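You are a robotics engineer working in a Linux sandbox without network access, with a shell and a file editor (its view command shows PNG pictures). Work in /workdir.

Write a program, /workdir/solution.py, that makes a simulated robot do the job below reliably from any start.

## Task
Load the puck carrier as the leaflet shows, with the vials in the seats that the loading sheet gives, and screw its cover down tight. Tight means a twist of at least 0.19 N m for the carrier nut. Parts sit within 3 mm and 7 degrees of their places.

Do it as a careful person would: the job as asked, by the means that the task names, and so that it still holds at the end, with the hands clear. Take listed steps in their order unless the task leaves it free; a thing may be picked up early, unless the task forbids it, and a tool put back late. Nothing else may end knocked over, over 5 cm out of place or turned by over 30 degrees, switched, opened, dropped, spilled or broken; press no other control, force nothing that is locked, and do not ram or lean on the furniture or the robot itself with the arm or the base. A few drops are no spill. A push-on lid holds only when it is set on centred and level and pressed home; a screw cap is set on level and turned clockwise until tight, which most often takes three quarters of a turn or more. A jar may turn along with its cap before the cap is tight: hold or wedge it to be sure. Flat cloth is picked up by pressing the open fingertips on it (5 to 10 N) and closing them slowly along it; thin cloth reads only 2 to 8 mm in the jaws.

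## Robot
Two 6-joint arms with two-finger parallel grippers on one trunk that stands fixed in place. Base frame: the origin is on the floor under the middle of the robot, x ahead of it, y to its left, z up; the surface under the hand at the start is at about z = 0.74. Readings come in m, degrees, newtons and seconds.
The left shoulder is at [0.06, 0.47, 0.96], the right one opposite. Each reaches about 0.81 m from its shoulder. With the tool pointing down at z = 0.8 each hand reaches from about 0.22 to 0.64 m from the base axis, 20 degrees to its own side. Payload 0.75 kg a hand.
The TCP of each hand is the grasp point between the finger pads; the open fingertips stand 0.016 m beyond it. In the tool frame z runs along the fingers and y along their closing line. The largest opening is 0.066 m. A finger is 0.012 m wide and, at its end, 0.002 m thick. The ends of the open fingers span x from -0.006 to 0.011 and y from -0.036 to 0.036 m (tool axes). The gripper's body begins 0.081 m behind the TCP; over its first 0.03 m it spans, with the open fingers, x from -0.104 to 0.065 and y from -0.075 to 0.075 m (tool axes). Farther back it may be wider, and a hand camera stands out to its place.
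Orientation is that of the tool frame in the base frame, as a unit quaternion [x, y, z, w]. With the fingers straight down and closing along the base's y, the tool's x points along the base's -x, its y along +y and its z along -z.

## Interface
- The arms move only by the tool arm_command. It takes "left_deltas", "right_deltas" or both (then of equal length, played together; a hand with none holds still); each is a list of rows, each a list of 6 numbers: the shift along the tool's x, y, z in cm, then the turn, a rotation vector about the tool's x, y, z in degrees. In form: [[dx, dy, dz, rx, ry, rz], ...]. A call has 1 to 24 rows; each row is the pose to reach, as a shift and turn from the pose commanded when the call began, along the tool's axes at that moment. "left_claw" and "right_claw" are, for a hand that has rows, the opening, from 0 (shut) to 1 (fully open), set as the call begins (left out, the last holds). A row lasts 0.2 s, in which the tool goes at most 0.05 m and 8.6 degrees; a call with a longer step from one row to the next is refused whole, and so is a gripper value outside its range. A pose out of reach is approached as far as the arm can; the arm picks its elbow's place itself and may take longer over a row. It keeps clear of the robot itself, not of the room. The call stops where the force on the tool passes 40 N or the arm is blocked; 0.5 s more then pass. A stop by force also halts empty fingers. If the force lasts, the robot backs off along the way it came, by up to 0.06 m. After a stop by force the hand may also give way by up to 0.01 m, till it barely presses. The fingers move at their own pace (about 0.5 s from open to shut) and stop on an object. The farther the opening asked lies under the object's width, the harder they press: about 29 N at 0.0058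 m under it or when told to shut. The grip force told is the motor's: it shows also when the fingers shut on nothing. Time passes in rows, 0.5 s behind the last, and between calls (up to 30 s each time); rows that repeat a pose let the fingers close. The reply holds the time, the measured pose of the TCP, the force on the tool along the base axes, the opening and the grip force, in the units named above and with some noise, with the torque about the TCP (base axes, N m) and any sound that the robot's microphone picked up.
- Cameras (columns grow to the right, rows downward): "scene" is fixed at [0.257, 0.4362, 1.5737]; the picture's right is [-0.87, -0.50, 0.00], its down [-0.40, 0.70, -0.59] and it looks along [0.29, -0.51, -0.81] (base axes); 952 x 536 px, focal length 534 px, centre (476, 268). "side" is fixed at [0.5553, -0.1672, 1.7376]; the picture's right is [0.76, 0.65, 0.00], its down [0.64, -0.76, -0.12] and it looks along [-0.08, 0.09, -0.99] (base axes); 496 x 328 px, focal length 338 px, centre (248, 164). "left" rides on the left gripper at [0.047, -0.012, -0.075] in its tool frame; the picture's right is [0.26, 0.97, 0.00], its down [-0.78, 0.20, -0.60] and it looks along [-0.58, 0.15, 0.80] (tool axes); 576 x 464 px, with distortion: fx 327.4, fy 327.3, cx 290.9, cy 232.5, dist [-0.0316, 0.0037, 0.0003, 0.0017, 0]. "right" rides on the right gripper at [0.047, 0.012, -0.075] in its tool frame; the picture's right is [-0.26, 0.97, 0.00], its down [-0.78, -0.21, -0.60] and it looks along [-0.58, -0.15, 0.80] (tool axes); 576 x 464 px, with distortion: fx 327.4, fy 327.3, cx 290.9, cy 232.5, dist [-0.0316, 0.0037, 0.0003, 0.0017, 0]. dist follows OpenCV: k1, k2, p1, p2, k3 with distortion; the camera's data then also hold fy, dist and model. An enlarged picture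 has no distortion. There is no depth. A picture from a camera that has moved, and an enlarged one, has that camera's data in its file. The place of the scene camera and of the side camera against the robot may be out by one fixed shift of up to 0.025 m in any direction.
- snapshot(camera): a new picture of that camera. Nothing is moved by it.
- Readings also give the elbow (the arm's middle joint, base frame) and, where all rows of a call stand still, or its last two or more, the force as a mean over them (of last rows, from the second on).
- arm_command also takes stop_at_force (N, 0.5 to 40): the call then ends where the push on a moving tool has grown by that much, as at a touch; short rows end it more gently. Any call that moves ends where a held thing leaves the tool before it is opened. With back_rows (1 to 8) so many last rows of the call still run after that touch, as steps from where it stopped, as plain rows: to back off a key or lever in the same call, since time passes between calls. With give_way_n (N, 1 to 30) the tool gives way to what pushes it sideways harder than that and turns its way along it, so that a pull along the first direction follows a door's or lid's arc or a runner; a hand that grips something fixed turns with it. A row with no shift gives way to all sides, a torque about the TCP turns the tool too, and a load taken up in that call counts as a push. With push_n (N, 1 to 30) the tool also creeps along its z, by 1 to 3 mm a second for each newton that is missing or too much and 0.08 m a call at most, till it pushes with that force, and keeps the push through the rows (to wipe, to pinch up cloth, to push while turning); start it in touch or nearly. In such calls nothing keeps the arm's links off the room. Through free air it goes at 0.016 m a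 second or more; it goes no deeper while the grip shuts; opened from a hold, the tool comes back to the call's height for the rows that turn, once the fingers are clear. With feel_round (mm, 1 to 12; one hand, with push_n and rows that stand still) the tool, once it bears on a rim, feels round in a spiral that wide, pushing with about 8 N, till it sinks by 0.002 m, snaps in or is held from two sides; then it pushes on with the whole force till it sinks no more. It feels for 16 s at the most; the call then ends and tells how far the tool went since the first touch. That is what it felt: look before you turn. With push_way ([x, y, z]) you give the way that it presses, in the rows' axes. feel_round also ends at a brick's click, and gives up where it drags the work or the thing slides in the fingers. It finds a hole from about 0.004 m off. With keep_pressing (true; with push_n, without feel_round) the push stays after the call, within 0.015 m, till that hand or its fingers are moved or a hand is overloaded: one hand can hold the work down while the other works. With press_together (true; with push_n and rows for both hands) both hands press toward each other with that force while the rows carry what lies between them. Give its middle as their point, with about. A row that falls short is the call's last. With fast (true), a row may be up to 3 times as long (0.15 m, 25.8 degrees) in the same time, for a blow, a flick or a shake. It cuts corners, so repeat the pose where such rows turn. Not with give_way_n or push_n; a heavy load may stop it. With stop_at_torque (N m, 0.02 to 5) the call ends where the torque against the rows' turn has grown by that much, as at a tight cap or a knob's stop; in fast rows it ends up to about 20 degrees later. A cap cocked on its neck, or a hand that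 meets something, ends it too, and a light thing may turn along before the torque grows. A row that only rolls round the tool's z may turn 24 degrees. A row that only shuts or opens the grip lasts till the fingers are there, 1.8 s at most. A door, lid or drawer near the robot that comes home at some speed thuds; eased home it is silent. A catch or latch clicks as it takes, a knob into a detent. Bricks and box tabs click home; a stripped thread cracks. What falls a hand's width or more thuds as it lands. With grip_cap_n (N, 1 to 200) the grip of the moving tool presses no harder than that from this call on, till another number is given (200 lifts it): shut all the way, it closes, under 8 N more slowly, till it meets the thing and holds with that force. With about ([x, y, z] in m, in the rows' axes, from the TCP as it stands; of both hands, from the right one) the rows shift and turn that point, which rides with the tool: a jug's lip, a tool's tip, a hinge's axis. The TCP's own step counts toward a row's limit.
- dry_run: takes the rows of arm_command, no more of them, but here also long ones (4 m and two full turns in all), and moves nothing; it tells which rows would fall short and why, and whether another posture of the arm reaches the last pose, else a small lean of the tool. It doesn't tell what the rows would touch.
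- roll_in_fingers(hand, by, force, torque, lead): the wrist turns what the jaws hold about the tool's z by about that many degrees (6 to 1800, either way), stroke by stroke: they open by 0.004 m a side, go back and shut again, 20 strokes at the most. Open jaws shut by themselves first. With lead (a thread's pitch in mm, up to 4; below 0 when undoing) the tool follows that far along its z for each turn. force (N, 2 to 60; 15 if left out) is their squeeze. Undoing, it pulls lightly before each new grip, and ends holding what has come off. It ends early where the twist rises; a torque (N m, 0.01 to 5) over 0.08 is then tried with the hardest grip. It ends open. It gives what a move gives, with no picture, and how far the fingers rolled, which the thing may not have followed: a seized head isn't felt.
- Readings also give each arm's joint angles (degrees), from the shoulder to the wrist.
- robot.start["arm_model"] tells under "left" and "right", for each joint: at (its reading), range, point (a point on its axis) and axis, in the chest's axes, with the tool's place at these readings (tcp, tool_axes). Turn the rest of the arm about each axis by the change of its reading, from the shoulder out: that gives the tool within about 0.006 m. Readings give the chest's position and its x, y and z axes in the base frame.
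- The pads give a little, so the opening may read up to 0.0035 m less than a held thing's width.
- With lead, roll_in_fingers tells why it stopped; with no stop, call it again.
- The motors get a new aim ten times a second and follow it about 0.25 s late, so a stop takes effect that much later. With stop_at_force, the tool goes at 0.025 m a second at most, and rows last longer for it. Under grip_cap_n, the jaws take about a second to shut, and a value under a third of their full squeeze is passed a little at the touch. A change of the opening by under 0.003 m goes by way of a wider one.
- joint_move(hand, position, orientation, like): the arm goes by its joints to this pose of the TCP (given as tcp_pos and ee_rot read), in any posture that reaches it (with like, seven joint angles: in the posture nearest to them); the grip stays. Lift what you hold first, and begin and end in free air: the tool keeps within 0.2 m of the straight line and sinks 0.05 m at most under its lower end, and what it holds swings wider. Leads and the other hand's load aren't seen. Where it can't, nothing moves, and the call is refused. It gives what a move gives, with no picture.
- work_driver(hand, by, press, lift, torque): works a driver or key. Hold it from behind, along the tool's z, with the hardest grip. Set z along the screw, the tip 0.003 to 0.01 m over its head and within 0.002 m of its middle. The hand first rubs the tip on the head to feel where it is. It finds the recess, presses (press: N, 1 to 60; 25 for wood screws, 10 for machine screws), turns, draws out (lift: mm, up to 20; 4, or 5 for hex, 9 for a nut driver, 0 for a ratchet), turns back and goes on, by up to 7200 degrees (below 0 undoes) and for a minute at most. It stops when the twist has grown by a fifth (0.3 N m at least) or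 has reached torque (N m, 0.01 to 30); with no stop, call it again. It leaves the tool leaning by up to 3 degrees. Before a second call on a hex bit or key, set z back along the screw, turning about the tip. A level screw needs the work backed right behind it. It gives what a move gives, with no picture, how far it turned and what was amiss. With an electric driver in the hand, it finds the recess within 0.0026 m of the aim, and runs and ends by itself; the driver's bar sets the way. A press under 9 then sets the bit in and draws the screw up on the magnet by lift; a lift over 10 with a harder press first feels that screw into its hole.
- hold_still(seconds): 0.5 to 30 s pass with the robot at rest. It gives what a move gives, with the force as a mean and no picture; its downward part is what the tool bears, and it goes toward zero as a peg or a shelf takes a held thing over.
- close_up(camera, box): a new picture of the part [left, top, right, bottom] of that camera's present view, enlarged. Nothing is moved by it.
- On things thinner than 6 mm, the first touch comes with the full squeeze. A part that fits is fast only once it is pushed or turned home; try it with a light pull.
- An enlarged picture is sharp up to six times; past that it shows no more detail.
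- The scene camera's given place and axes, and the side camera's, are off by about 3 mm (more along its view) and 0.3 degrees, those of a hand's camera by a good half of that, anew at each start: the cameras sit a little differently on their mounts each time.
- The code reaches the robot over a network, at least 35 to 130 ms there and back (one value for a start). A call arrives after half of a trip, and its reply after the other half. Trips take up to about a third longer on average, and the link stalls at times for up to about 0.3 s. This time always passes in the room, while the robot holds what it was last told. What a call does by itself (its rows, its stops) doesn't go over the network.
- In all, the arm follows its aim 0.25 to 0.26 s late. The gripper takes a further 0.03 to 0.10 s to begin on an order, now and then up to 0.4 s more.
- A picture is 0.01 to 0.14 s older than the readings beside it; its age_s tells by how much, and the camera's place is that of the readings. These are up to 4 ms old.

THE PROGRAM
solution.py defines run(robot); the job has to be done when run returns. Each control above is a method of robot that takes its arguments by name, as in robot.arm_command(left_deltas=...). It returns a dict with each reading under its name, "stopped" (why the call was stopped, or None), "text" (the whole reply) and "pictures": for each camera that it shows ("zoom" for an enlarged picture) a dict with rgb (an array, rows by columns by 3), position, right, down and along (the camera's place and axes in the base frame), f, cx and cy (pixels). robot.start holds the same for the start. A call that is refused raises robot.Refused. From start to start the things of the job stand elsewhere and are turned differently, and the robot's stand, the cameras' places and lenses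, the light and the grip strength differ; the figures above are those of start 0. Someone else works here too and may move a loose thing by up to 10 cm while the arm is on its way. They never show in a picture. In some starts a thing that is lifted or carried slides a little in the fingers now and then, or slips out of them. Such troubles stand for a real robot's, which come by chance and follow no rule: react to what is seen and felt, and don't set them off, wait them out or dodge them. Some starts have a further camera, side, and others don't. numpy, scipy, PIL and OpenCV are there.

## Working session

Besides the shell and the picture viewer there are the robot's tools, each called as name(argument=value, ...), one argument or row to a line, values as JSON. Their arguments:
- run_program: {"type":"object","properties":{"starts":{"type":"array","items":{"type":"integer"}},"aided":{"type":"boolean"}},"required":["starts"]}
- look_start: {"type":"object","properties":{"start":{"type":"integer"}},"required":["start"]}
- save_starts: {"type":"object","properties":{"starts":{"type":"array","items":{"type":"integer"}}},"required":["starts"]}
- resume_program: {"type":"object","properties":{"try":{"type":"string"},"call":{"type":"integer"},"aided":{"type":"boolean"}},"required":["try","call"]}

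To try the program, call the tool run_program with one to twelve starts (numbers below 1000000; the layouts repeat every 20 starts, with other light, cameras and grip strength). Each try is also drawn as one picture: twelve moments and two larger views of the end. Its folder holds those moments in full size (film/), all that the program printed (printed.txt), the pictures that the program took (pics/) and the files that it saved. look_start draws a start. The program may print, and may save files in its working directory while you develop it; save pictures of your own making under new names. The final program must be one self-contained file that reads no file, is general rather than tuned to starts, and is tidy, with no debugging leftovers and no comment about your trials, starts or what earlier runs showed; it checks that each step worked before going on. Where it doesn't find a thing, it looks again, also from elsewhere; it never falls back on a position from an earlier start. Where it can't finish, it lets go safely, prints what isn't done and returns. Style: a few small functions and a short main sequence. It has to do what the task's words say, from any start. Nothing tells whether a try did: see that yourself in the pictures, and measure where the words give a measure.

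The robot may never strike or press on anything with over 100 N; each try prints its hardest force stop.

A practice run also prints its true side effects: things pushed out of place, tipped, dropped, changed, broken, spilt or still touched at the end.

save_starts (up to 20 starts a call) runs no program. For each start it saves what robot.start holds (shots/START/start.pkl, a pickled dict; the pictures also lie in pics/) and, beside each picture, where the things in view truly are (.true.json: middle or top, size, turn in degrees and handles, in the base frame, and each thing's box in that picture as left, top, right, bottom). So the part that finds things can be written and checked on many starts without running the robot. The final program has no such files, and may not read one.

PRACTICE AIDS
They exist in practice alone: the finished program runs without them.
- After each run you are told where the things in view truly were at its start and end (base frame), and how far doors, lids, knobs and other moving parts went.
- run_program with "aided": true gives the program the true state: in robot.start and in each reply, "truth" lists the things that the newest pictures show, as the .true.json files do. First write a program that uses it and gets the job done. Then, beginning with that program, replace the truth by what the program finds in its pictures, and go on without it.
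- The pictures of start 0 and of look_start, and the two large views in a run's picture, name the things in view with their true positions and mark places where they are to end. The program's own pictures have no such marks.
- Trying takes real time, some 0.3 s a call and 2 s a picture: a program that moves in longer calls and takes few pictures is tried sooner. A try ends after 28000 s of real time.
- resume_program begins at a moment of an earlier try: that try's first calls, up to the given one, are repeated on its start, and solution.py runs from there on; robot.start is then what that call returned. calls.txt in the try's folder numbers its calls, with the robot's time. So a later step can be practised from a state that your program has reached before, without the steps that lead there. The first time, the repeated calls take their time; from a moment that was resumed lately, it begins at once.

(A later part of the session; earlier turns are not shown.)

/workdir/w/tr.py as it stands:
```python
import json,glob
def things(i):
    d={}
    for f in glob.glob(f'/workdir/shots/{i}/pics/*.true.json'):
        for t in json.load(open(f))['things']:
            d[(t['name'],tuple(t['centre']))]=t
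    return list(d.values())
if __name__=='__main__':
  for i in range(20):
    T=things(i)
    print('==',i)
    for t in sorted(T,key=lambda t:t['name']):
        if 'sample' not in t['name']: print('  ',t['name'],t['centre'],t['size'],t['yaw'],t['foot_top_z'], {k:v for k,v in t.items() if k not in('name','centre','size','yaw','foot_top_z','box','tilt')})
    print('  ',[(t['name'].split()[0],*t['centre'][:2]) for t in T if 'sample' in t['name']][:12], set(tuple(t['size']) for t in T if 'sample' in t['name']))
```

View /workdir/w/b.png

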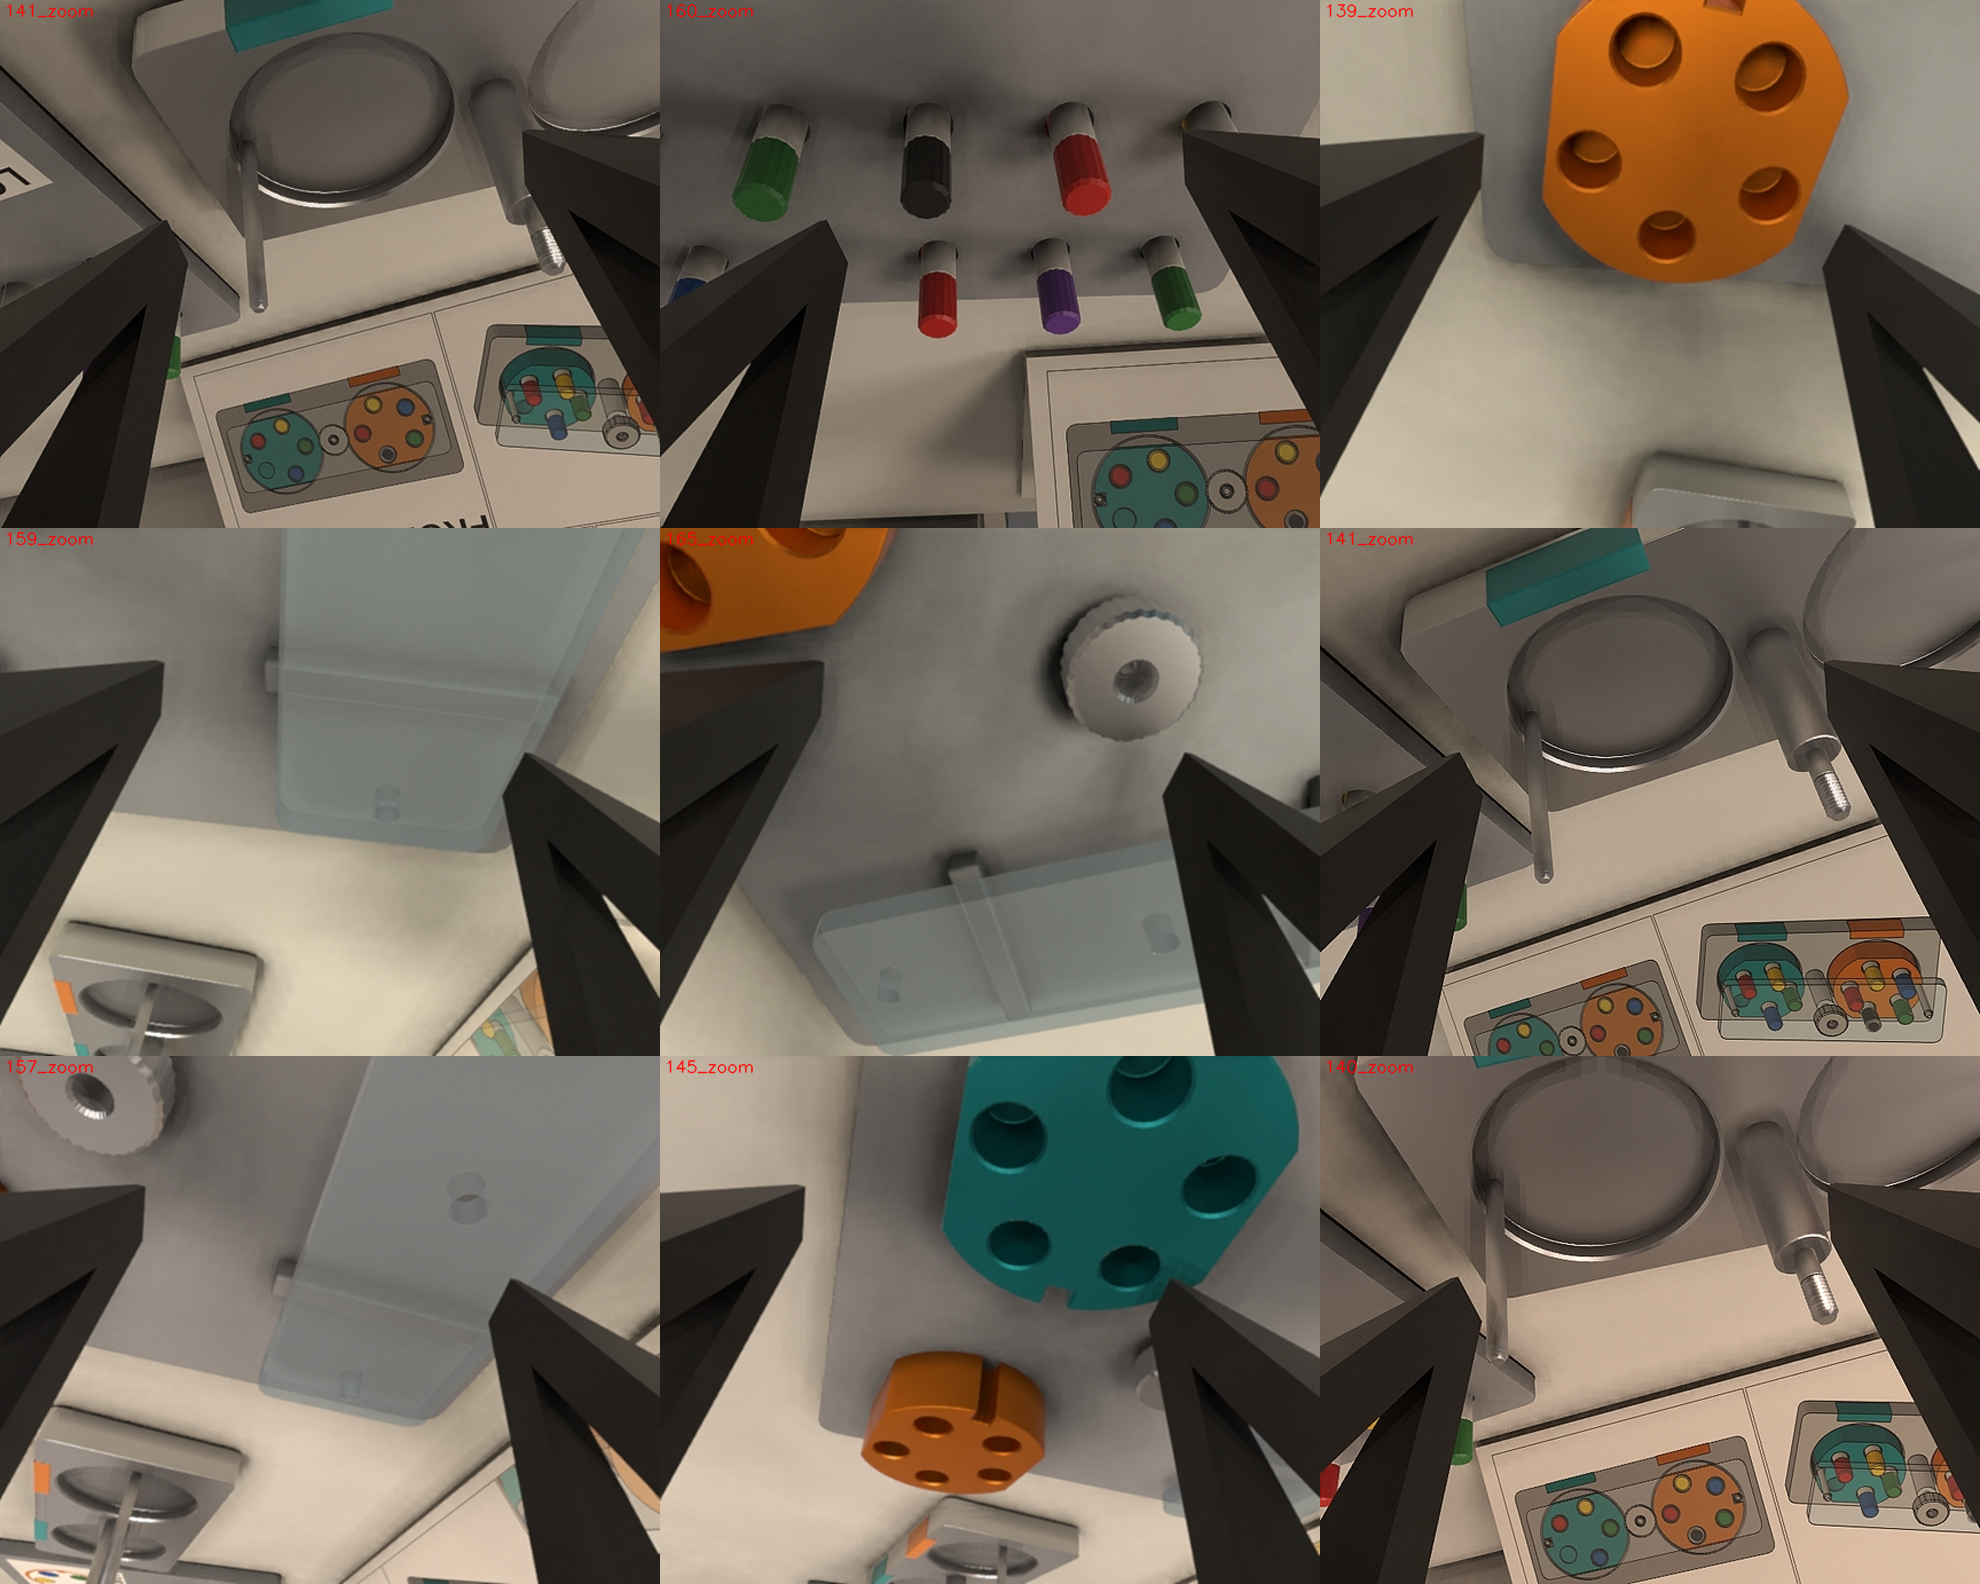

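```bash
cd /workdir; cat > w/rect.py <<'E'
import json,cv2,numpy as np
def load(f):
    d=json.load(open(f[:-4]+'.json'));d={k:(np.array(v) if isinstance(v,list) else v) for k,v in d.items()};d['rgb']=cv2.imread(f)[:,:,::-1].copy();return d
def rect(p,c,yaw,z,hx,hy,s=6):
    a=np.radians(yaw);u,v=np.meshgrid(np.arange(-hx*s,hx*s)/s,-np.arange(-hy*s,hy*s)/s)
    X=np.dstack([c[0]+(u*np.cos(a)-v*np.sin(a))/1e3,c[1]+(u*np.sin(a)+v*np.cos(a))/1e3,u*0+z])-p['position']
    Z=X@p['along'];mx=p['f']*(X@p['right'])/Z+p['cx']-.5;my=p['f']*(X@p['down'])/Z+p['cy']-.5
    im=cv2.remap(p['rgb'][:,:,::-1],mx.astype('f4'),my.astype('f4'),cv2.INTER_CUBIC);o=im.copy()
    for g in range(-hx//10*10,hx,10):
        cv2.line(o,((g+hx)*s,0),((g+hx)*s,9999),(255,0,0));cv2.putText(im,str(g),((g+hx)*s,10),0,.35,(0,0,0))
    for g in range(-hy//10*10,hy,10):
        cv2.line(o,(0,(hy-g)*s),(9999,(hy-g)*s),(255,0,0));cv2.putText(im,str(g),(0,(hy-g)*s),0,.35,(0,0,0))
    return cv2.addWeighted(im,.75,o,.25,0)
if __name__=='__main__':
    R='runs/002_start0/pics/%03d_zoom.png'
    a=np.vstack([rect(load(R%7),[.541,-.036],-94,.756,100,50,5),rect(load(R%9),[.541,-.036],-94,.756,100,50,5),rect(load(R%8),[.601,.23],-85,.767,100,50,5)])
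    b=np.vstack([rect(load(R%8),[.48,.158],89,.774,50,50,5),rect(load(R%8),[.468,.277],-79,.774,50,50,5),rect(load(R%8),[.529,.223],95,.768,50,50,5)])
    cv2.imwrite('w/a.png',np.hstack([a,b]))
E
python3 w/rect.py
```

```text
(no output)
```

View /workdir/w/a.png

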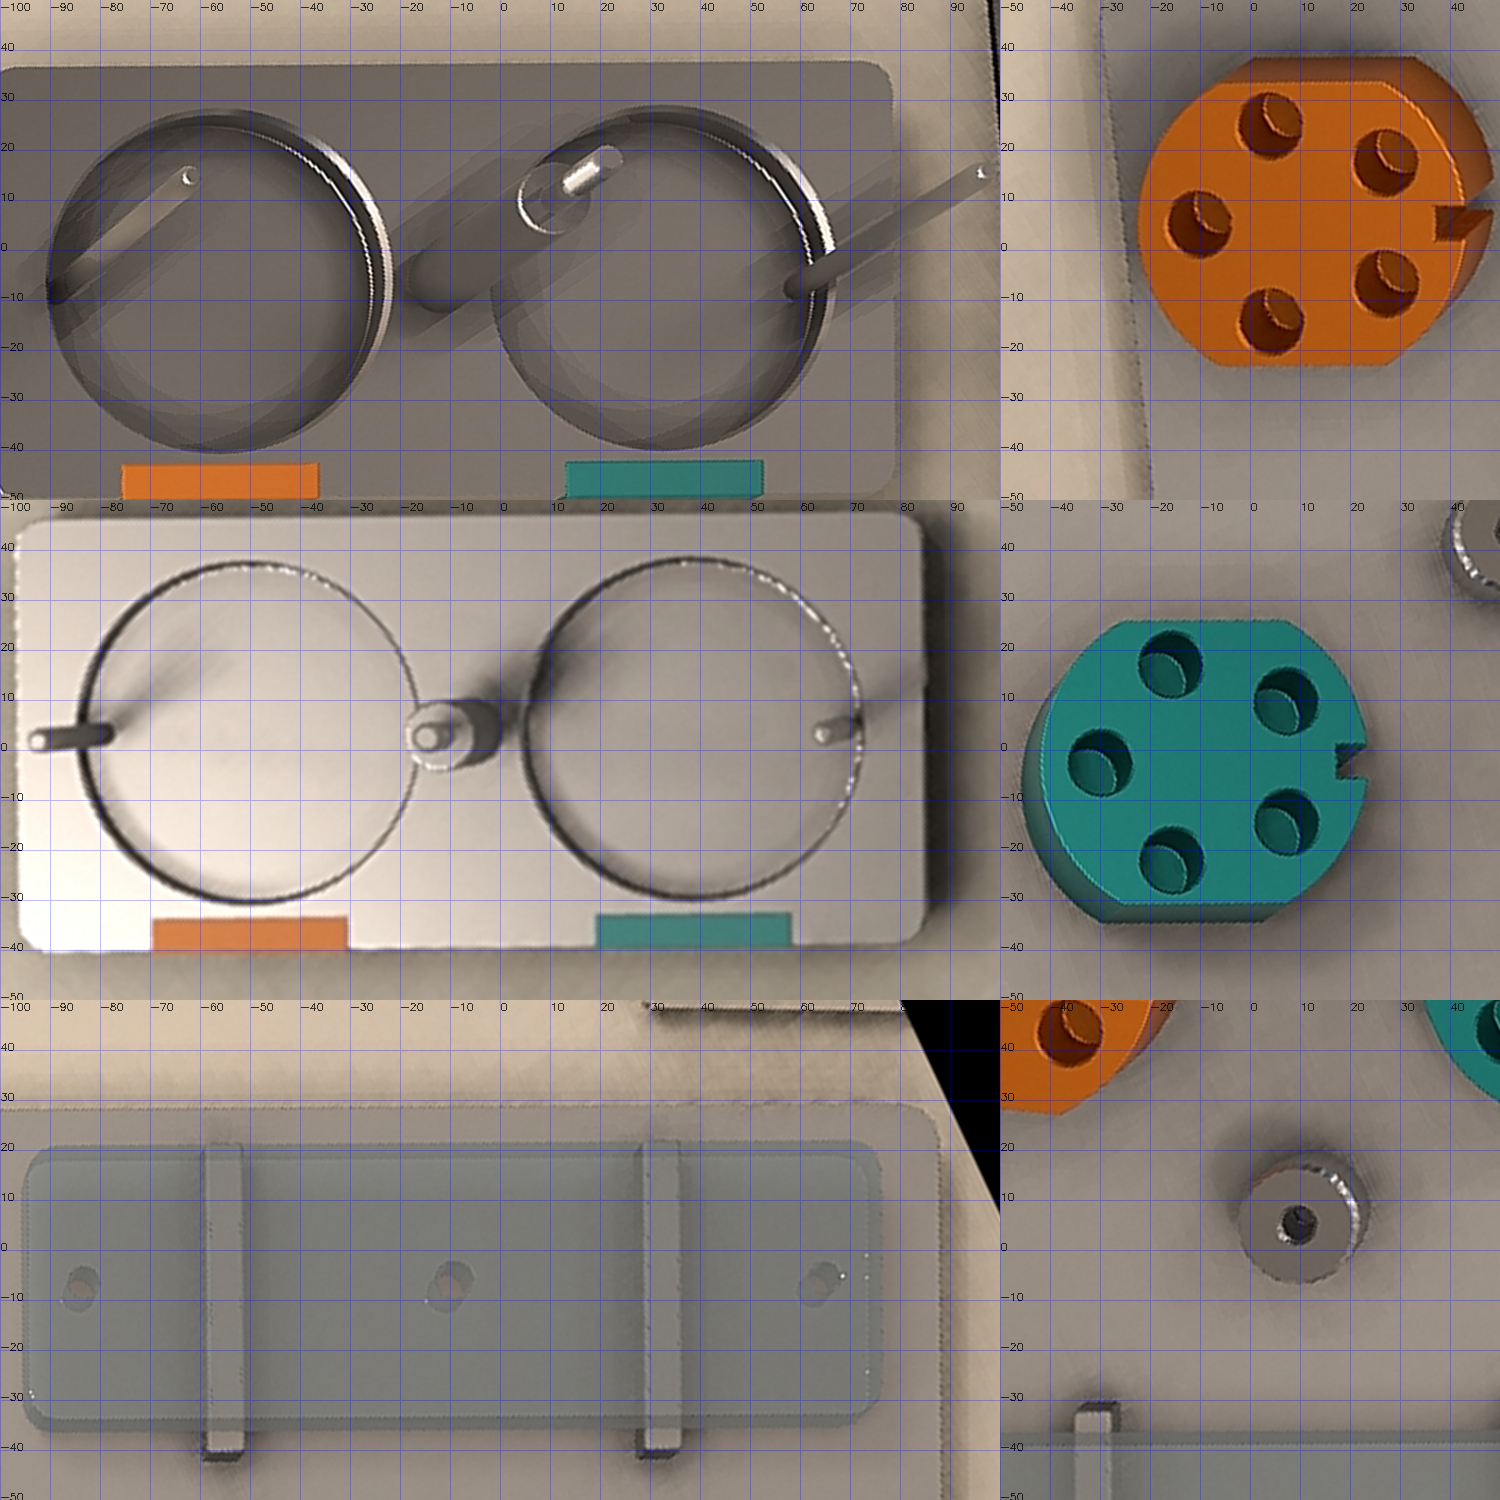

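```bash
mkdir -p /workdir/w/src; cd /workdir; cat > w/src/10_geometry.py <<'E'
# ---------------------------------------------------------------- poses

UP = np.array([0.0, 0.0, 1.0])


def turn(axis, degrees):
    return Rotation.from_euler(axis, degrees, degrees=True).as_matrix()


def pose(place=(0, 0, 0), axes=np.eye(3)):
    result = np.eye(4)
    result[:3, :3], result[:3, 3] = axes, place
    return result


def flat(x, y, z, yaw=0.0):
    return pose((x, y, z), turn("z", yaw))


def raised(frame, height):
    return pose(UP * height) @ frame


def apply(frame, points):
    return np.asarray(points, float) @ frame[:3, :3].T + frame[:3, 3]


def unit(vectors):
    return vectors / (norm(vectors, axis=-1, keepdims=True) + 1e-12)


def wrap(degrees):
    return (degrees + 180) % 360 - 180


def yaw_of(frame):
    return np.degrees(np.arctan2(frame[1, 0], frame[0, 0]))


def tilt_of(frame):
    return np.degrees(np.arccos(np.clip(frame[2, 2], -1, 1)))


def nudge(step):
    """The pose for a shift and a rotation vector in degrees."""
    return pose(step[:3], cv2.Rodrigues(np.radians(np.asarray(step[3:], float)))[0])


def step_of(frame):
    return np.r_[frame[:3, 3], Rotation.from_matrix(frame[:3, :3]).as_rotvec(degrees=True)]
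E
cat > w/v0.py <<'E'
import cv2, numpy as np
from numpy.linalg import inv, norm
from scipy.spatial.transform import Rotation
exec(open('/workdir/w/src/10_geometry.py').read())
class Picture:
    def __init__(s,d):
        s.rgb=d['rgb'];s.pose=pose(np.array(d['position'])*1000,Rotation.from_matrix(np.c_[d['right'],d['down'],d['along']]).as_matrix())
        s.f=np.array([d['f'],d.get('fy',d['f'])]);s.c=np.array([d['cx'],d['cy']])-.5;s.dist=np.array(d.get('dist',np.zeros(5)),float)
        L=np.log(cv2.GaussianBlur(s.rgb.astype('f4'),(0,0),0.9)+20)
        s.tone=L@np.array([[1/3,1,.5],[1/3,-1,.5],[1/3,0,-1]],'f4')
    def pixels(s,P):
        u=P[...,:2]/np.maximum(P[...,2:],1);x,y=u[...,0],u[...,1];r=np.minimum(x*x+y*y,3);k1,k2,p1,p2,_=s.dist
        g=1+k1*r+k2*r*r
        return np.stack([x*g+2*p1*x*y+p2*(r+2*x*x),y*g+p1*(r+2*y*y)+2*p2*x*y],-1)*s.f+s.c
    def sample(s,px):
        p=px.astype('f4').reshape(len(px),-1,2)
        return cv2.remap(s.tone,p,None,cv2.INTER_LINEAR,borderMode=cv2.BORDER_REPLICATE).reshape(*px.shape[:-1],3)
# edges: rows [P(3), tangent(3), facing(3)]
def line(a,b,n,face=UP):
    a,b=np.array(a,float),np.array(b,float);t=(np.arange(n)[:,None]+.5)/n
    return np.c_[a+(b-a)*t,np.tile(unit(b-a),(n,1)),np.tile(face,(n,1))]
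def arc(x,y,z,r,n,a0=0,a1=360,side=0):
    a=np.radians(a0+(a1-a0)*(np.arange(n)+.5)/n);o=np.c_[np.cos(a),np.sin(a),0*a]
    return np.c_[o*r+(x,y,z),np.cross(UP,o),o*side if side else np.tile(UP,(n,1))]
def sil(eye,x,y,r,z0,z1,n):
    d=eye[:2]-(x,y);b=np.arctan2(d[1],d[0]);h=np.arccos(min(r/norm(d),1))
    return np.vstack([line((x+r*np.cos(a),y+r*np.sin(a),z0),(x+r*np.cos(a),y+r*np.sin(a),z1),n) for a in(b+h,b-h)])
def hidden(P,eye,rods):
    H=np.zeros(len(P),bool);D=eye-P
    for x,y,r,z0,z1 in rods:
        t0=np.maximum((z0-P[:,2])/D[:,2],0);t1=(z1-P[:,2])/D[:,2]
        t=np.clip((((x,y)-P[:,:2])*D[:,:2]).sum(1)/(D[:,:2]**2).sum(1),t0,t1)
        H|=(t1>t0+1e-3)&(norm(P[:,:2]+t[:,None]*D[:,:2]-(x,y),axis=1)<r-.1)
    return H
def carrier(p,eye):
    L,W,H,c=92,44,p['H'],6
    E=[]
    for s in(1,-1):
        E+=[line((-L+c,s*p['W'],H),(L-c,s*p['W'],H),50),line((s*L,-W+c,H),(s*L,W-c,H),24),arc(s*p['wx'],0,H,p['wr'],60)]
        a,b=s*45-p['tw'],s*45+p['tw']
        E+=[line((a,-p['ty'],p['tz']),(b,-p['ty'],p['tz']),14)]+[line((x,-p['ty'],p['tz']),(x,-W,p['tz']),3) for x in(a,b)]+[line((x,-W,4),(x,-W,H),4,(0,-1,0)) for x in(a,b)]+[line((a,-W,p['tb']),(b,-W,p['tb']),14,(0,-1,0))]
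        E+=[sil(eye,s*p['px'],0,p['pr'],H+2,p['ph']-3,16),arc(s*p['px'],0,p['ph'],p['pt'],10)]
    E+=[sil(eye,0,0,p['cr'],H+3,p['ch']-1,12),arc(0,0,p['ch'],p['cr'],20),sil(eye,0,0,p['sr'],p['ch']+1,75,8)]
    return np.vstack(E),[(0,0,p['cr'],H,p['ch']),(0,0,p['sr'],H,78)]+[(s*p['px'],0,p['pr'],H,p['ph']) for s in(1,-1)]
PC=dict(H=16,W=44,wx=45,wr=35,tw=20,ty=37,tz=16,tb=2,px=75,pr=2.4,ph=72,pt=1.5,cr=7.5,ch=60,sr=3)
def puck(p,eye):
    R,F,N=p['R'],p['F'],p['nw'];a=np.degrees(np.arcsin(F/R));n=np.degrees(np.arcsin(N/R));x=np.sqrt(R*R-F*F)
    E=[arc(21*np.cos(t),21*np.sin(t),p['hz'],p['hr'],20) for t in np.radians(36+72*np.arange(5))]
    for z,sd in((22,0),(p['z0'],1)):
        E+=[arc(0,0,z,R,14,n,a,sd),arc(0,0,z,R,14,-a,-n,sd),arc(0,0,z,R,32,180-a,180+a,sd)]+[line((-x,s*F,z),(x,s*F,z),14,(0,s,0) if sd else UP) for s in(1,-1)]
    E+=[line((p['nx'],s*N,22),(R,s*N,22),3) for s in(1,-1)]+[line((p['nx'],-N,22),(p['nx'],N,22),3)]
    return np.vstack(E),[]
PP=dict(R=33.5,F=29,nw=3.5,nx=26.5,hr=6.5,hz=22,z0=0)
def board(p,eye):
    E=[];rods=[]
    for s in(1,-1):
        E+=[arc(s*(p['rx']+p['dr']*np.cos(t)),p['ry']+p['dr']*np.sin(t),12.2,p['r'],16) for t in np.radians(36+72*np.arange(5))]
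        E+=[arc(s*p['rx'],p['ry'],12.2,p['Ro'],40),line((s*p['sx'],p['y0'],12.2),(s*p['sx'],p['y1'],12.2),20)]
    E+=[line((-p['sx'],y,12.2),(p['sx'],y,12.2),40) for y in(p['y0'],p['y1'])]
    for y in(35,85):
        for x in range(-76,77,38):
            E+=[sil(eye,x,y,p['vr'],p['vb']+1,41,6),arc(x,y,p['vt'],p['vr'],16,side=-1),arc(x,y,p['vb'],p['vr'],16,side=1)];rods.append((x,y,p['vr'],12,p['vt']))
    return np.vstack(E),rods
PB=dict(rx=42,ry=-57,dr=20,r=7.5,Ro=33,sx=92,y0=-96,y1=-8,vr=6,vt=42.5,vb=26)
def visible(pic,T,model,p):
    eye=inv(T)[:3,3];E,rods=model(p,eye);P=E[:,:3]
    px=pic.pixels(apply(T,P));t=unit(pic.pixels(apply(T,P+.1*E[:,3:6]))-px);h,w=pic.rgb.shape[:2]
    ok=((unit(eye-P)*E[:,6:9]).sum(1)>.05)&~hidden(P,eye,rods)&(px>4).all(1)&(px<(w-5,h-5)).all(1)
    if hasattr(pic,'mask'):
        q=np.clip(px,0,(w-1,h-1)).astype(int);ok&=pic.mask[q[:,1],q[:,0]]==0
    i=np.flatnonzero(ok)
    return i,P[i],px[i],np.c_[t[i,1],-t[i,0]]
def profiles(pic,px,n,reach):
    d=np.arange(-reach-1,reach+1.01,.5);t=np.c_[-n[:,1],n[:,0]]
    S=sum(pic.sample(px[:,None]+d[:,None]*n[:,None]+k*t[:,None]) for k in(-1.5,0,1.5))/3
    return d[2:-2],norm(S[:,4:]-S[:,:-4],axis=2)
def match(pic,px,n,sig):
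    d,G=profiles(pic,px,n,np.ceil(2.5*sig))
    pk=(G[:,1:-1]>=G[:,2:])&(G[:,1:-1]>G[:,:-2]);sc=pk*(G/(G+.08))[:,1:-1]*np.exp(-.5*(d[1:-1]/sig)**2)
    k=sc.argmax(1)+1;r=np.arange(len(k));a,b,c=G[r,k-1],G[r,k],G[r,k+1]
    return d[k]+.25*(a-c)/np.minimum(a-2*b+c,-1e-6)*(sc.max(1)>0),sc.max(1)
def fit(pic,T,model,p,sigs=(8,8,6,6,4,4,3,3,2,2,1.5,1.2,1.2)):
    for sig in sigs:
        i,P,px,n=visible(pic,T,model,p)
        if len(i)<30: return T,0,None
        e,w=match(pic,px,n,sig)
        J=np.stack([((pic.pixels(apply(T@nudge(s*.01),P))-px)*n).sum(1)*100 for s in np.eye(6)],1)
        T=T@nudge(np.linalg.solve(J.T@(J*w[:,None])+np.eye(6)*sig**2*.1,J.T@(w*e)))
    return T,w.mean(),(i,px+n*e[:,None],n,w)
def coarse(pic,T,model,p):
    best=[]
    g=np.dstack([cv2.Sobel(cv2.GaussianBlur(pic.tone,(0,0),1.5),-1,*k) for k in((1,0),(0,1))])/4
    for roll in np.arange(-8,9,2.):
      for sc in(-8,0,8):
        T1=pose(unit(T[:3,3])*sc,turn('z',roll))@T;i,P,px,n=visible(pic,T1,model,p)
        if len(i)<30: continue
        o=np.mgrid[-75:76:3,-75:76:3].reshape(2,-1).T
        S=np.dstack([cv2.remap(g[:,:,k:k+3],(px[:,None]+o).astype('f4'),None,cv2.INTER_NEAREST) for k in(0,3)])
        G=norm(S[...,:3]*n[:,None,:1]+S[...,3:]*n[:,None,1:],axis=2);Q=norm(S[...,:3]*n[:,None,1:]-S[...,3:]*n[:,None,:1],axis=2)
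        v=((G-Q)/(G+Q+.05)).mean(0);k=v.argmax()
        m=px.mean(0);a=unit(np.r_[(m-pic.c)/pic.f,1]);b=unit(np.r_[(m+o[k]-pic.c)/pic.f,1])
        best.append((v[k],nudge(np.r_[0,0,0,np.degrees(np.cross(a,b))])@T1))
    best.sort(key=lambda b:-b[0])
    return max([fit(pic,b[1],model,p) for b in best[:4]],key=lambda r:r[1],default=(T,0,None))
def draw(pic,T,model,p,s=1):
    im=cv2.resize(pic.rgb[:,:,::-1],None,fx=s,fy=s,interpolation=cv2.INTER_CUBIC)
    for q in visible(pic,T,model,p)[2]: cv2.circle(im,tuple(int(v) for v in ((q+.5)*s-.5)*16),14,(0,255,0),-1,cv2.LINE_AA,4)
    return im
E
cat > w/cal.py <<'E'
import sys,pickle,glob;sys.path.insert(0,'w')
from v0 import *
from tr import things
np.set_printoptions(precision=1,suppress=True,linewidth=200)
OUT=[]
for st in(0,1,3):
    L=[l for l in pickle.load(open(f'runs/005_start{st}/log.pkl','rb')) if l[0]=='pic']
    Tt={t['name']:flat(t['centre'][0]*1e3,t['centre'][1]*1e3,t['foot_top_z'][0]*1e3,t['yaw']) for t in things(st)}
    masks={}
    for k in range(4):
        m=np.max([l[2]['rgb'].max(2) for l in L[k::4]],0)<95
        masks[k]=cv2.dilate(cv2.morphologyEx(m.astype('u1'),cv2.MORPH_OPEN,np.ones((5,5))),np.ones((15,15)))
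    for k,(_,h,d,r) in enumerate(L):
        pic=Picture(d);pic.mask=masks[k%4]
        for name,model,p in(('puck carrier',carrier,PC),('orange vial puck',puck,PP),('teal vial puck',puck,PP),('vial board',board,PB)):
            T=inv(pic.pose)@Tt[name]
            if len(visible(pic,T,model,p)[0])<130 or norm(T[:3,3])>(240 if model==puck else 380): continue
            T1,sc,m=coarse(pic,T,model,p)
            tool=pose(np.array(r[h+'_tcp_pos'])*1e3,Rotation.from_quat(r[h+'_ee_rot']).as_matrix())
            true=Tt[name]@inv(T1)@inv(pic.pose)@tool
            print(st,k,h,name[:8],round(sc,2),true[:3,3]-tool[:3,3],step_of(true@inv(tool))[3:],step_of(inv(tool)@true)[3:],r[h+'_joint angles'][4:])
            OUT.append((st,k,h,name,pic,T1,sc,r,Tt[name]))
pickle.dump(OUT,open('w/cal.pkl','wb'))
E
time python3 w/cal.py > w/cal.txt; grep '^0' w/cal.txt; python3 - <<'E'
import sys,pickle;sys.path.insert(0,'/workdir/w')
from v0 import *
O=pickle.load(open('/workdir/w/cal.pkl','rb'))
M={'puck carrier':(carrier,PC),'vial board':(board,PB)}
ims=[]
for n in ('puck carrier','vial board'):
    o=sorted([o for o in O if o[3]==n and o[1]%2],key=lambda o:-o[6])[:3]
    ims.append(np.hstack([draw(a[4],a[5],*M[n]) for a in o]))
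cv2.imwrite('/workdir/w/a.png',np.vstack(ims))
E
```

```text
0 0 left puck car 0.48 [ 0.7  0.5 -0.7] [ 0.3  0.6 -2.5] [0.6 0.3 2.5] [0.8, 61.8, -56.2]
0 0 left orange v 0.68 [0.8 0.7 2.2] [ 0.3  1.1 -2.6] [1.1 0.3 2.6] [0.8, 61.8, -56.2]
0 1 left puck car 0.56 [ 1.   1.7 -3.7] [-0.4  0.5 -2.5] [ 0.6 -0.4  2.5] [0.8, 61.8, -56.2]
0 1 left orange v 0.71 [-0.1  1.4 -0.3] [-0.5  0.2 -2.6] [ 0.3 -0.5  2.6] [0.8, 61.8, -56.2]
0 2 right puck car 0.57 [-3.7  1.   0.1] [ 0.3 -0.4 -3.2] [ 1.4 -0.4  2.9] [-1.7, 43.3, 3.9]
0 3 right puck car 0.51 [-2.   1.4  0.8] [-0.2  0.1 -2.7] [1.2 0.2 2.5] [-1.7, 43.3, 3.9]
0 4 left puck car 0.49 [ 0.   0.6 -1.3] [ 0.3  0.7 -2.4] [0.7 0.3 2.4] [0.7, 62.6, -54.4]
0 4 left orange v 0.74 [ 0.3 -0.1 -0.3] [ 0.2  0.6 -2.5] [0.6 0.2 2.5] [0.7, 62.6, -54.4]
0 5 left orange v 0.71 [ 0.1 -0.5 -0.7] [ 0.4  0.4 -2.4] [0.4 0.4 2.4] [0.7, 62.6, -54.4]
0 6 right puck car 0.55 [-4.1  3.9  1.7] [ 1.1 -1.6 -3. ] [ 0.3 -1.6  3.2] [-23.8, 50.5, 60.9]
0 7 right puck car 0.47 [-4.6  4.5  4. ] [ 1.2 -0.9 -3. ] [ 0.2 -0.9  3.2] [-23.8, 50.5, 60.9]
0 8 left orange v 0.66 [0.8 3.7 2.8] [ 0.  -0.2 -2.4] [0.5 0.  2.4] [20.5, 47.8, -84.3]
0 8 left teal via 0.72 [-0.2 -1.6  0.5] [-0.  -0.3 -2.5] [0.4 0.  2.5] [20.5, 47.8, -84.3]
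0 9 left orange v 0.66 [1.4 2.4 1.8] [-0.1 -0.1 -2.6] [ 0.6 -0.   2.6] [20.5, 47.8, -84.3]
0 9 left teal via 0.68 [-0.1 -1.6  0.3] [-0.1 -0.2 -2.5] [ 0.5 -0.   2.4] [20.5, 47.8, -84.3]
0 10 right puck car 0.6 [-0.4  1.1  0.6] [-1.3  0.8 -3.7] [1.3 1.5 3.5] [13.8, 52.8, -33.6]
0 11 right puck car 0.61 [-1.4 -0.1 -0.6] [-0.9  0.4 -3.8] [1.5 1.  3.5] [13.8, 52.8, -33.6]
0 12 left puck car 0.51 [ 1.2  0.2 -2.6] [-0.5 -0.8 -2.6] [-0.  -0.4  2.7] [16.1, 65.6, -74.3]
0 13 left puck car 0.49 [ 1.4 -0.4 -3.3] [-0.5 -0.7 -2.7] [ 0.1 -0.5  2.8] [16.1, 65.6, -74.3]
0 14 right vial boa 0.47 [ 2.7  3.4 -2.8] [-2.1 -1.9 -4.5] [ 2.8 -1.8  4.1] [-5.0, 55.9, 28.4]
0 15 right vial boa 0.55 [-2.1  0.4  4.2] [-0.7 -0.8 -3.1] [ 1.2 -0.8  3. ] [-5.0, 55.9, 28.4]
0 16 left puck car 0.5 [ 1.8  1.8 -2.8] [-0.7 -0.6 -2.5] [ 0.1 -0.6  2.6] [16.1, 67.7, -74.5]
0 17 left puck car 0.54 [ 1.7 -0.2 -3.2] [-0.4 -0.4 -2.6] [ 0.4 -0.4  2.6] [16.1, 67.7, -74.5]
0 18 right vial boa 0.62 [-2.3  0.7  3.1] [-0.4 -0.2 -3.1] [ 1.2 -0.1  2.8] [-0.8, 46.1, 4.0]
0 19 right vial boa 0.75 [-2.5  1.   3.1] [-0.7 -0.3 -3.2] [ 1.5 -0.1  2.9] [-0.8, 46.1, 4.0]
0 22 right vial boa 0.42 [ 0.  -2.6 -6.8] [-1.2 -3.6 -3.2] [ 1.1 -3.6  3.2] [0.2, 65.8, 25.9]
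0 23 right vial boa 0.37 [ 0.4  2.5 -9.5] [-3.3 -4.  -4. ] [ 3.2 -4.   4.1] [0.2, 65.8, 25.9]
0 24 left puck car 0.5 [ 1.5 -0.8 -2.2] [ 1.4 -0.4 -2.1] [-0.4  0.8  2.4] [0.8, 47.6, -0.1]
0 25 left puck car 0.46 [ 1.9 -0.6 -2.4] [ 1.3 -0.2 -2.2] [-0.1  0.8  2.4] [0.8, 47.6, -0.1]
0 26 right vial boa 0.48 [ 0.4 -0.2 -2.1] [-1.6 -2.1 -3.3] [ 1.6 -2.1  3.3] [0.2, 59.6, 30.1]
0 27 right vial boa 0.46 [0.5 0.  1.4] [-1.7 -1.3 -3.3] [ 1.6 -1.3  3.4] [0.2, 59.6, 30.1]
0 30 right vial boa 0.52 [ -1.3  -2.9 -13.3] [-1.6 -4.  -3.8] [ 1.5 -4.   3.9] [0.2, 77.0, 30.3]
0 31 right vial boa 0.42 [ -0.6  -4.  -13.1] [-1.4 -3.9 -3.7] [ 1.3 -3.9  3.7] [0.2, 77.0, 30.3]
real	3m40.430s
user	3m33.461s
sys	0m8.008s
```

View /workdir/w/a.png

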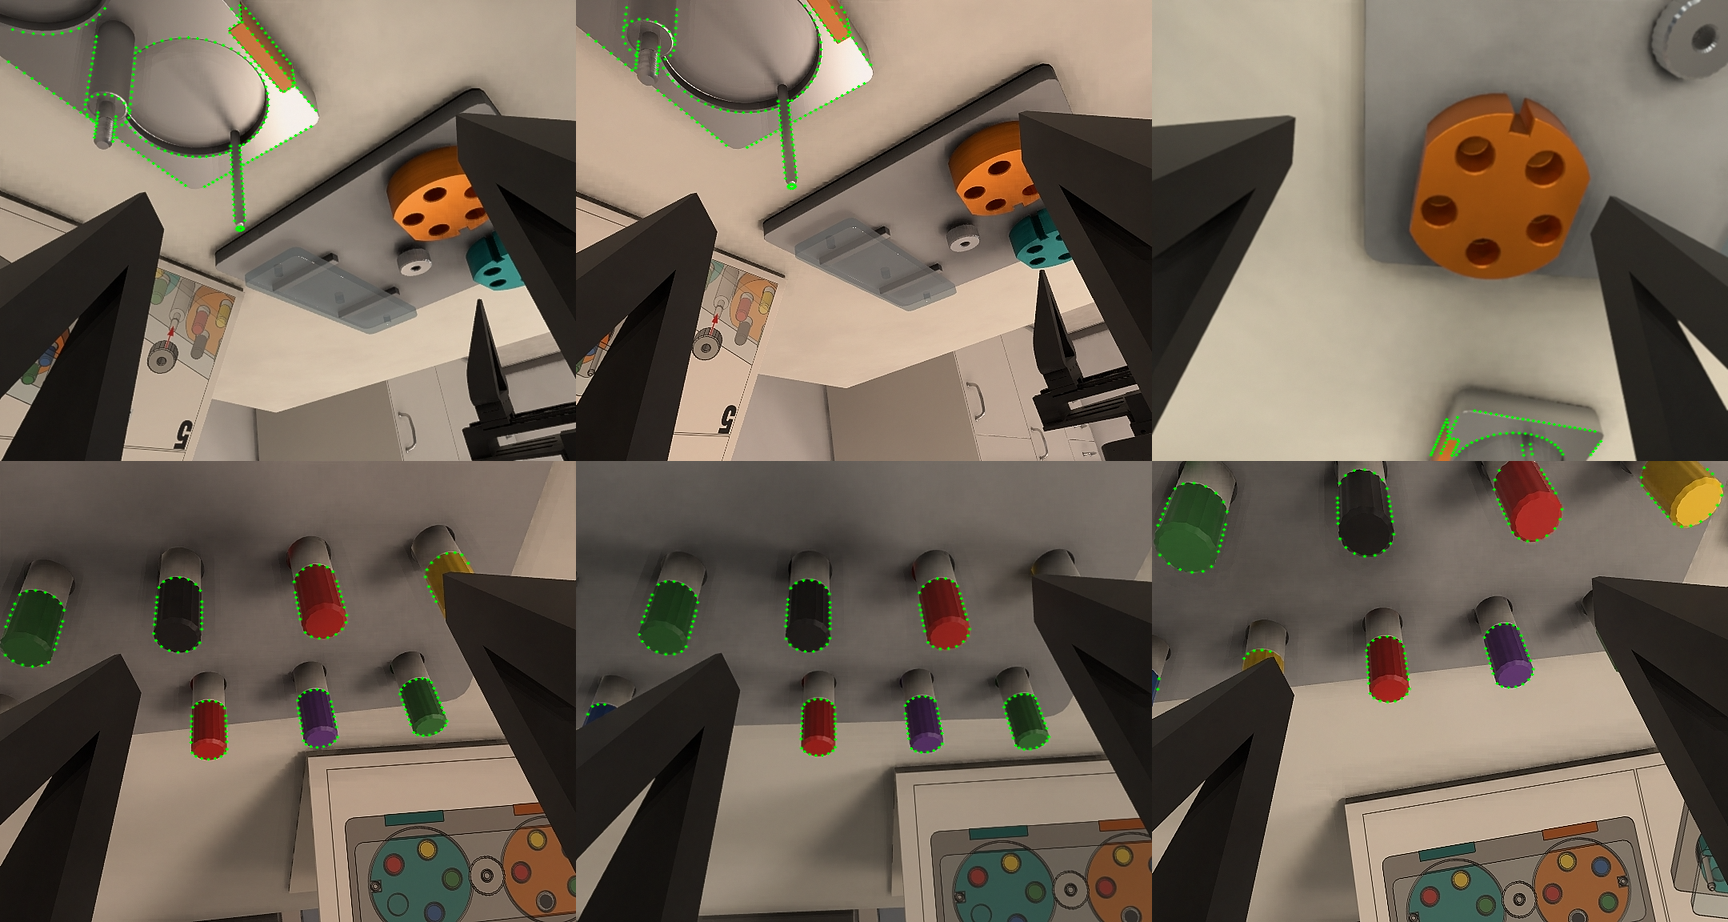

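```bash
cd /workdir; export OMP_NUM_THREADS=1 OPENBLAS_NUM_THREADS=1; cat > w/ba.py <<'E'
import sys,pickle;sys.path.insert(0,'/workdir/w')
from v0 import *
def ba(items,model,p,free,sigs=(3,3,2,2,1.5,1.5,1.2,1.2,1,1)):
    p=dict(p);Ts=[t for _,t in items]
    for sig in sigs:
        H=np.eye(len(free))*.3;g=np.zeros(len(free));S=[]
        for j,(pic,_) in enumerate(items):
            T,sc,m=fit(pic,Ts[j],model,p,(sig,sig));Ts[j]=T;S.append(sc)
            if m is None: continue
            i,q,n,w=m;eye=inv(T)[:3,3]
            f=lambda T,p:((pic.pixels(apply(T,model(p,eye)[0][i,:3]))-q)*n).sum(1)
            e=f(T,p);A=np.stack([(f(T@nudge(s*.01),p)-e)*100 for s in np.eye(6)],1)*np.sqrt(w)[:,None]
            B=np.stack([(f(T,{**p,k:p[k]+.01})-e)*100 for k in free],1)*np.sqrt(w)[:,None]
            B-=A@np.linalg.lstsq(A,B,rcond=None)[0];H+=B.T@B;g-=B.T@(e*np.sqrt(w))
        for k,d in zip(free,np.linalg.solve(H,g)): p[k]+=d
    print(len(items),np.mean(S).round(3),{k:round(float(v),2) for k,v in p.items()})
    return p,Ts
if __name__=='__main__':
    O=pickle.load(open('/workdir/w/cal.pkl','rb'))
    ba([(o[4],o[5]) for o in O if o[3]=='puck carrier' and o[6]>.45],carrier,{**PC,'tb':0},list(PC))
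    ba([(o[4],o[5]) for o in O if 'vial puck' in o[3] and o[6]>.55],puck,PP,list(PP))
    ims=[]
    for o in O:
        if o[3]=='vial board' and o[1] in(26,22) and o[0]==0:
            pic=o[4];r=o[7];tool=pose(np.array(r['right_tcp_pos'])*1e3,Rotation.from_quat(r['right_ee_rot']).as_matrix())
            T=inv(pose((-2,1,3))@tool@nudge([0,0,0,1.4,-.1,2.9])@inv(tool)@pic.pose)@o[8]
            u,v=np.meshgrid(np.arange(-110,110,.25),-np.arange(-10,115,.25))
            im=cv2.remap(pic.rgb[:,:,::-1],pic.pixels(apply(T,np.dstack([u,v,u*0+12.2]))).astype('f4'),None,cv2.INTER_CUBIC)
            im[::40]//=2;im[:,::40]//=2;ims.append(im)
    cv2.imwrite('/workdir/w/a.png',np.hstack(ims))
E
time python3 w/ba.py; grep -v '^0' w/cal.txt | awk '$2%2==1' | grep -v ' 0\.[234][0-9]* \[' | cut -c1-90
```

```text
45 0.571 {'H': 16.01, 'W': 44.22, 'wx': 45.18, 'wr': 34.06, 'tw': 19.91, 'ty': 37.24, 'tz': 16.76, 'tb': 2.6, 'px': 75.55, 'pr': 2.47, 'ph': 70.19, 'pt': 1.28, 'cr': 6.89, 'ch': 58.17, 'sr': 2.86}
26 0.738 {'R': 33.25, 'F': 28.81, 'nw': 3.3, 'nx': 27.2, 'hr': 6.25, 'hz': 22.06, 'z0': 1.12}
1 1 left puck car 0.58 [-5.7 -1.6  1.1] [ 2.8 -0.6 -0.2] [-0.6  2.8  0.2] [0.6, 62.1, -56.
1 1 left orange v 0.77 [-0.1  1.2  1.7] [ 2.3 -0.2 -1.3] [-0.2  2.3  1.3] [0.6, 62.1, -56.
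1 3 right puck car 0.51 [1.7 0.9 3.9] [ 4.6  2.3 -3.6] [-3.1 -1.2  5.3] [-1.6, 43.2, 3.6]
1 5 left orange v 0.74 [-0.2  0.8  0.2] [ 2.5 -0.9 -1.1] [-0.9  2.5  1.1] [0.6, 62.3, -54.
1 9 left orange v 0.7 [-3.7  3.3  0. ] [ 1.7  0.  -1.7] [0.5 1.7 1.6] [20.2, 48.0, -84.4]
1 11 right puck car 0.57 [0.8 3.2 9.5] [ 3.3  2.7 -4.8] [-1.4 -2.2  5.8] [13.9, 52.9, -33.
1 13 left puck car 0.54 [-4.8  2.2 -5.3] [ 1.7 -0.6 -0.9] [-0.3  1.7  1. ] [16.1, 65.7, -7
1 15 right vial boa 0.66 [-1.2  2.   2.3] [ 5.1  0.2 -4.7] [-4.2  0.1  5.5] [-4.9, 55.7, 2
1 17 left puck car 0.54 [-4.9  3.6 -5.2] [ 1.5 -0.8 -0.7] [-0.6  1.5  0.9] [16.0, 68.0, -7
1 19 right vial boa 0.73 [-0.4 -0.3  3.3] [ 4.7  0.  -5.2] [-3.  -1.6  6.1] [-1.0, 45.8, 4
1 25 left puck car 0.51 [-3.2 -3.1 -2.9] [ 2.2 -1.1 -0.6] [-2.   0.8  1.5] [0.4, 47.7, 0.1
3 1 left puck car 0.54 [-1.8  0.7 -3.3] [-2.5 -0.3  0.7] [-0.3 -2.5 -0.6] [0.9, 62.2, -56.
3 1 left orange v 0.74 [ 0.4 -0.8  2.1] [-1.4 -0.3 -0.2] [-0.2 -1.4  0.2] [0.9, 62.2, -56.
3 3 right puck car 0.54 [0.8 5.6 1.4] [ 3.1  0.9 -3. ] [-1.5 -1.3  4. ] [-1.9, 43.2, 4.3]
3 5 left orange v 0.73 [ 0.5 -1.2  0.7] [-1.3 -0.3 -0.1] [-0.3 -1.3  0.1] [0.8, 62.6, -54.
3 9 left orange v 0.69 [3.4 4.3 2.5] [-1.2 -1.2  0.7] [-1.3 -1.2 -0.3] [20.5, 47.8, -84.6]
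3 9 left teal via 0.7 [4.1 1.8 1.6] [-1.1 -0.8  0.3] [-0.8 -1.1 -0. ] [20.5, 47.8, -84.6]
3 11 right puck car 0.59 [0.6 6.  4.7] [ 2.1  1.7 -3.6] [-0.6 -1.4  4.2] [14.0, 52.8, -33.
3 13 left puck car 0.53 [ 0.9  2.5 -1.4] [-2.  -1.1  0.7] [-1.3 -2.  -0.3] [16.2, 65.6, -7
3 13 left orange v 0.72 [2.3 0.8 4.6] [-1.1 -1.8  0. ] [-1.7 -1.1  0.5] [16.2, 65.6, -74.4
3 17 left puck car 0.57 [ 1.3  2.9 -1.5] [-1.9 -1.2  0.6] [-1.3 -2.  -0.2] [16.1, 67.7, -7
3 19 right vial boa 0.76 [1.3 2.8 1.6] [ 2.7 -0.3 -4.1] [-1.3 -1.3  4.5] [-0.7, 46.0, 3.9]
3 25 left puck car 0.51 [-0.9 -0.5  1.5] [-0.7  0.2  0.9] [ 0.2 -0.4 -1.1] [0.4, 47.9, 0.0
real	0m19.511s
user	0m15.953s
sys	0m0.384s
```

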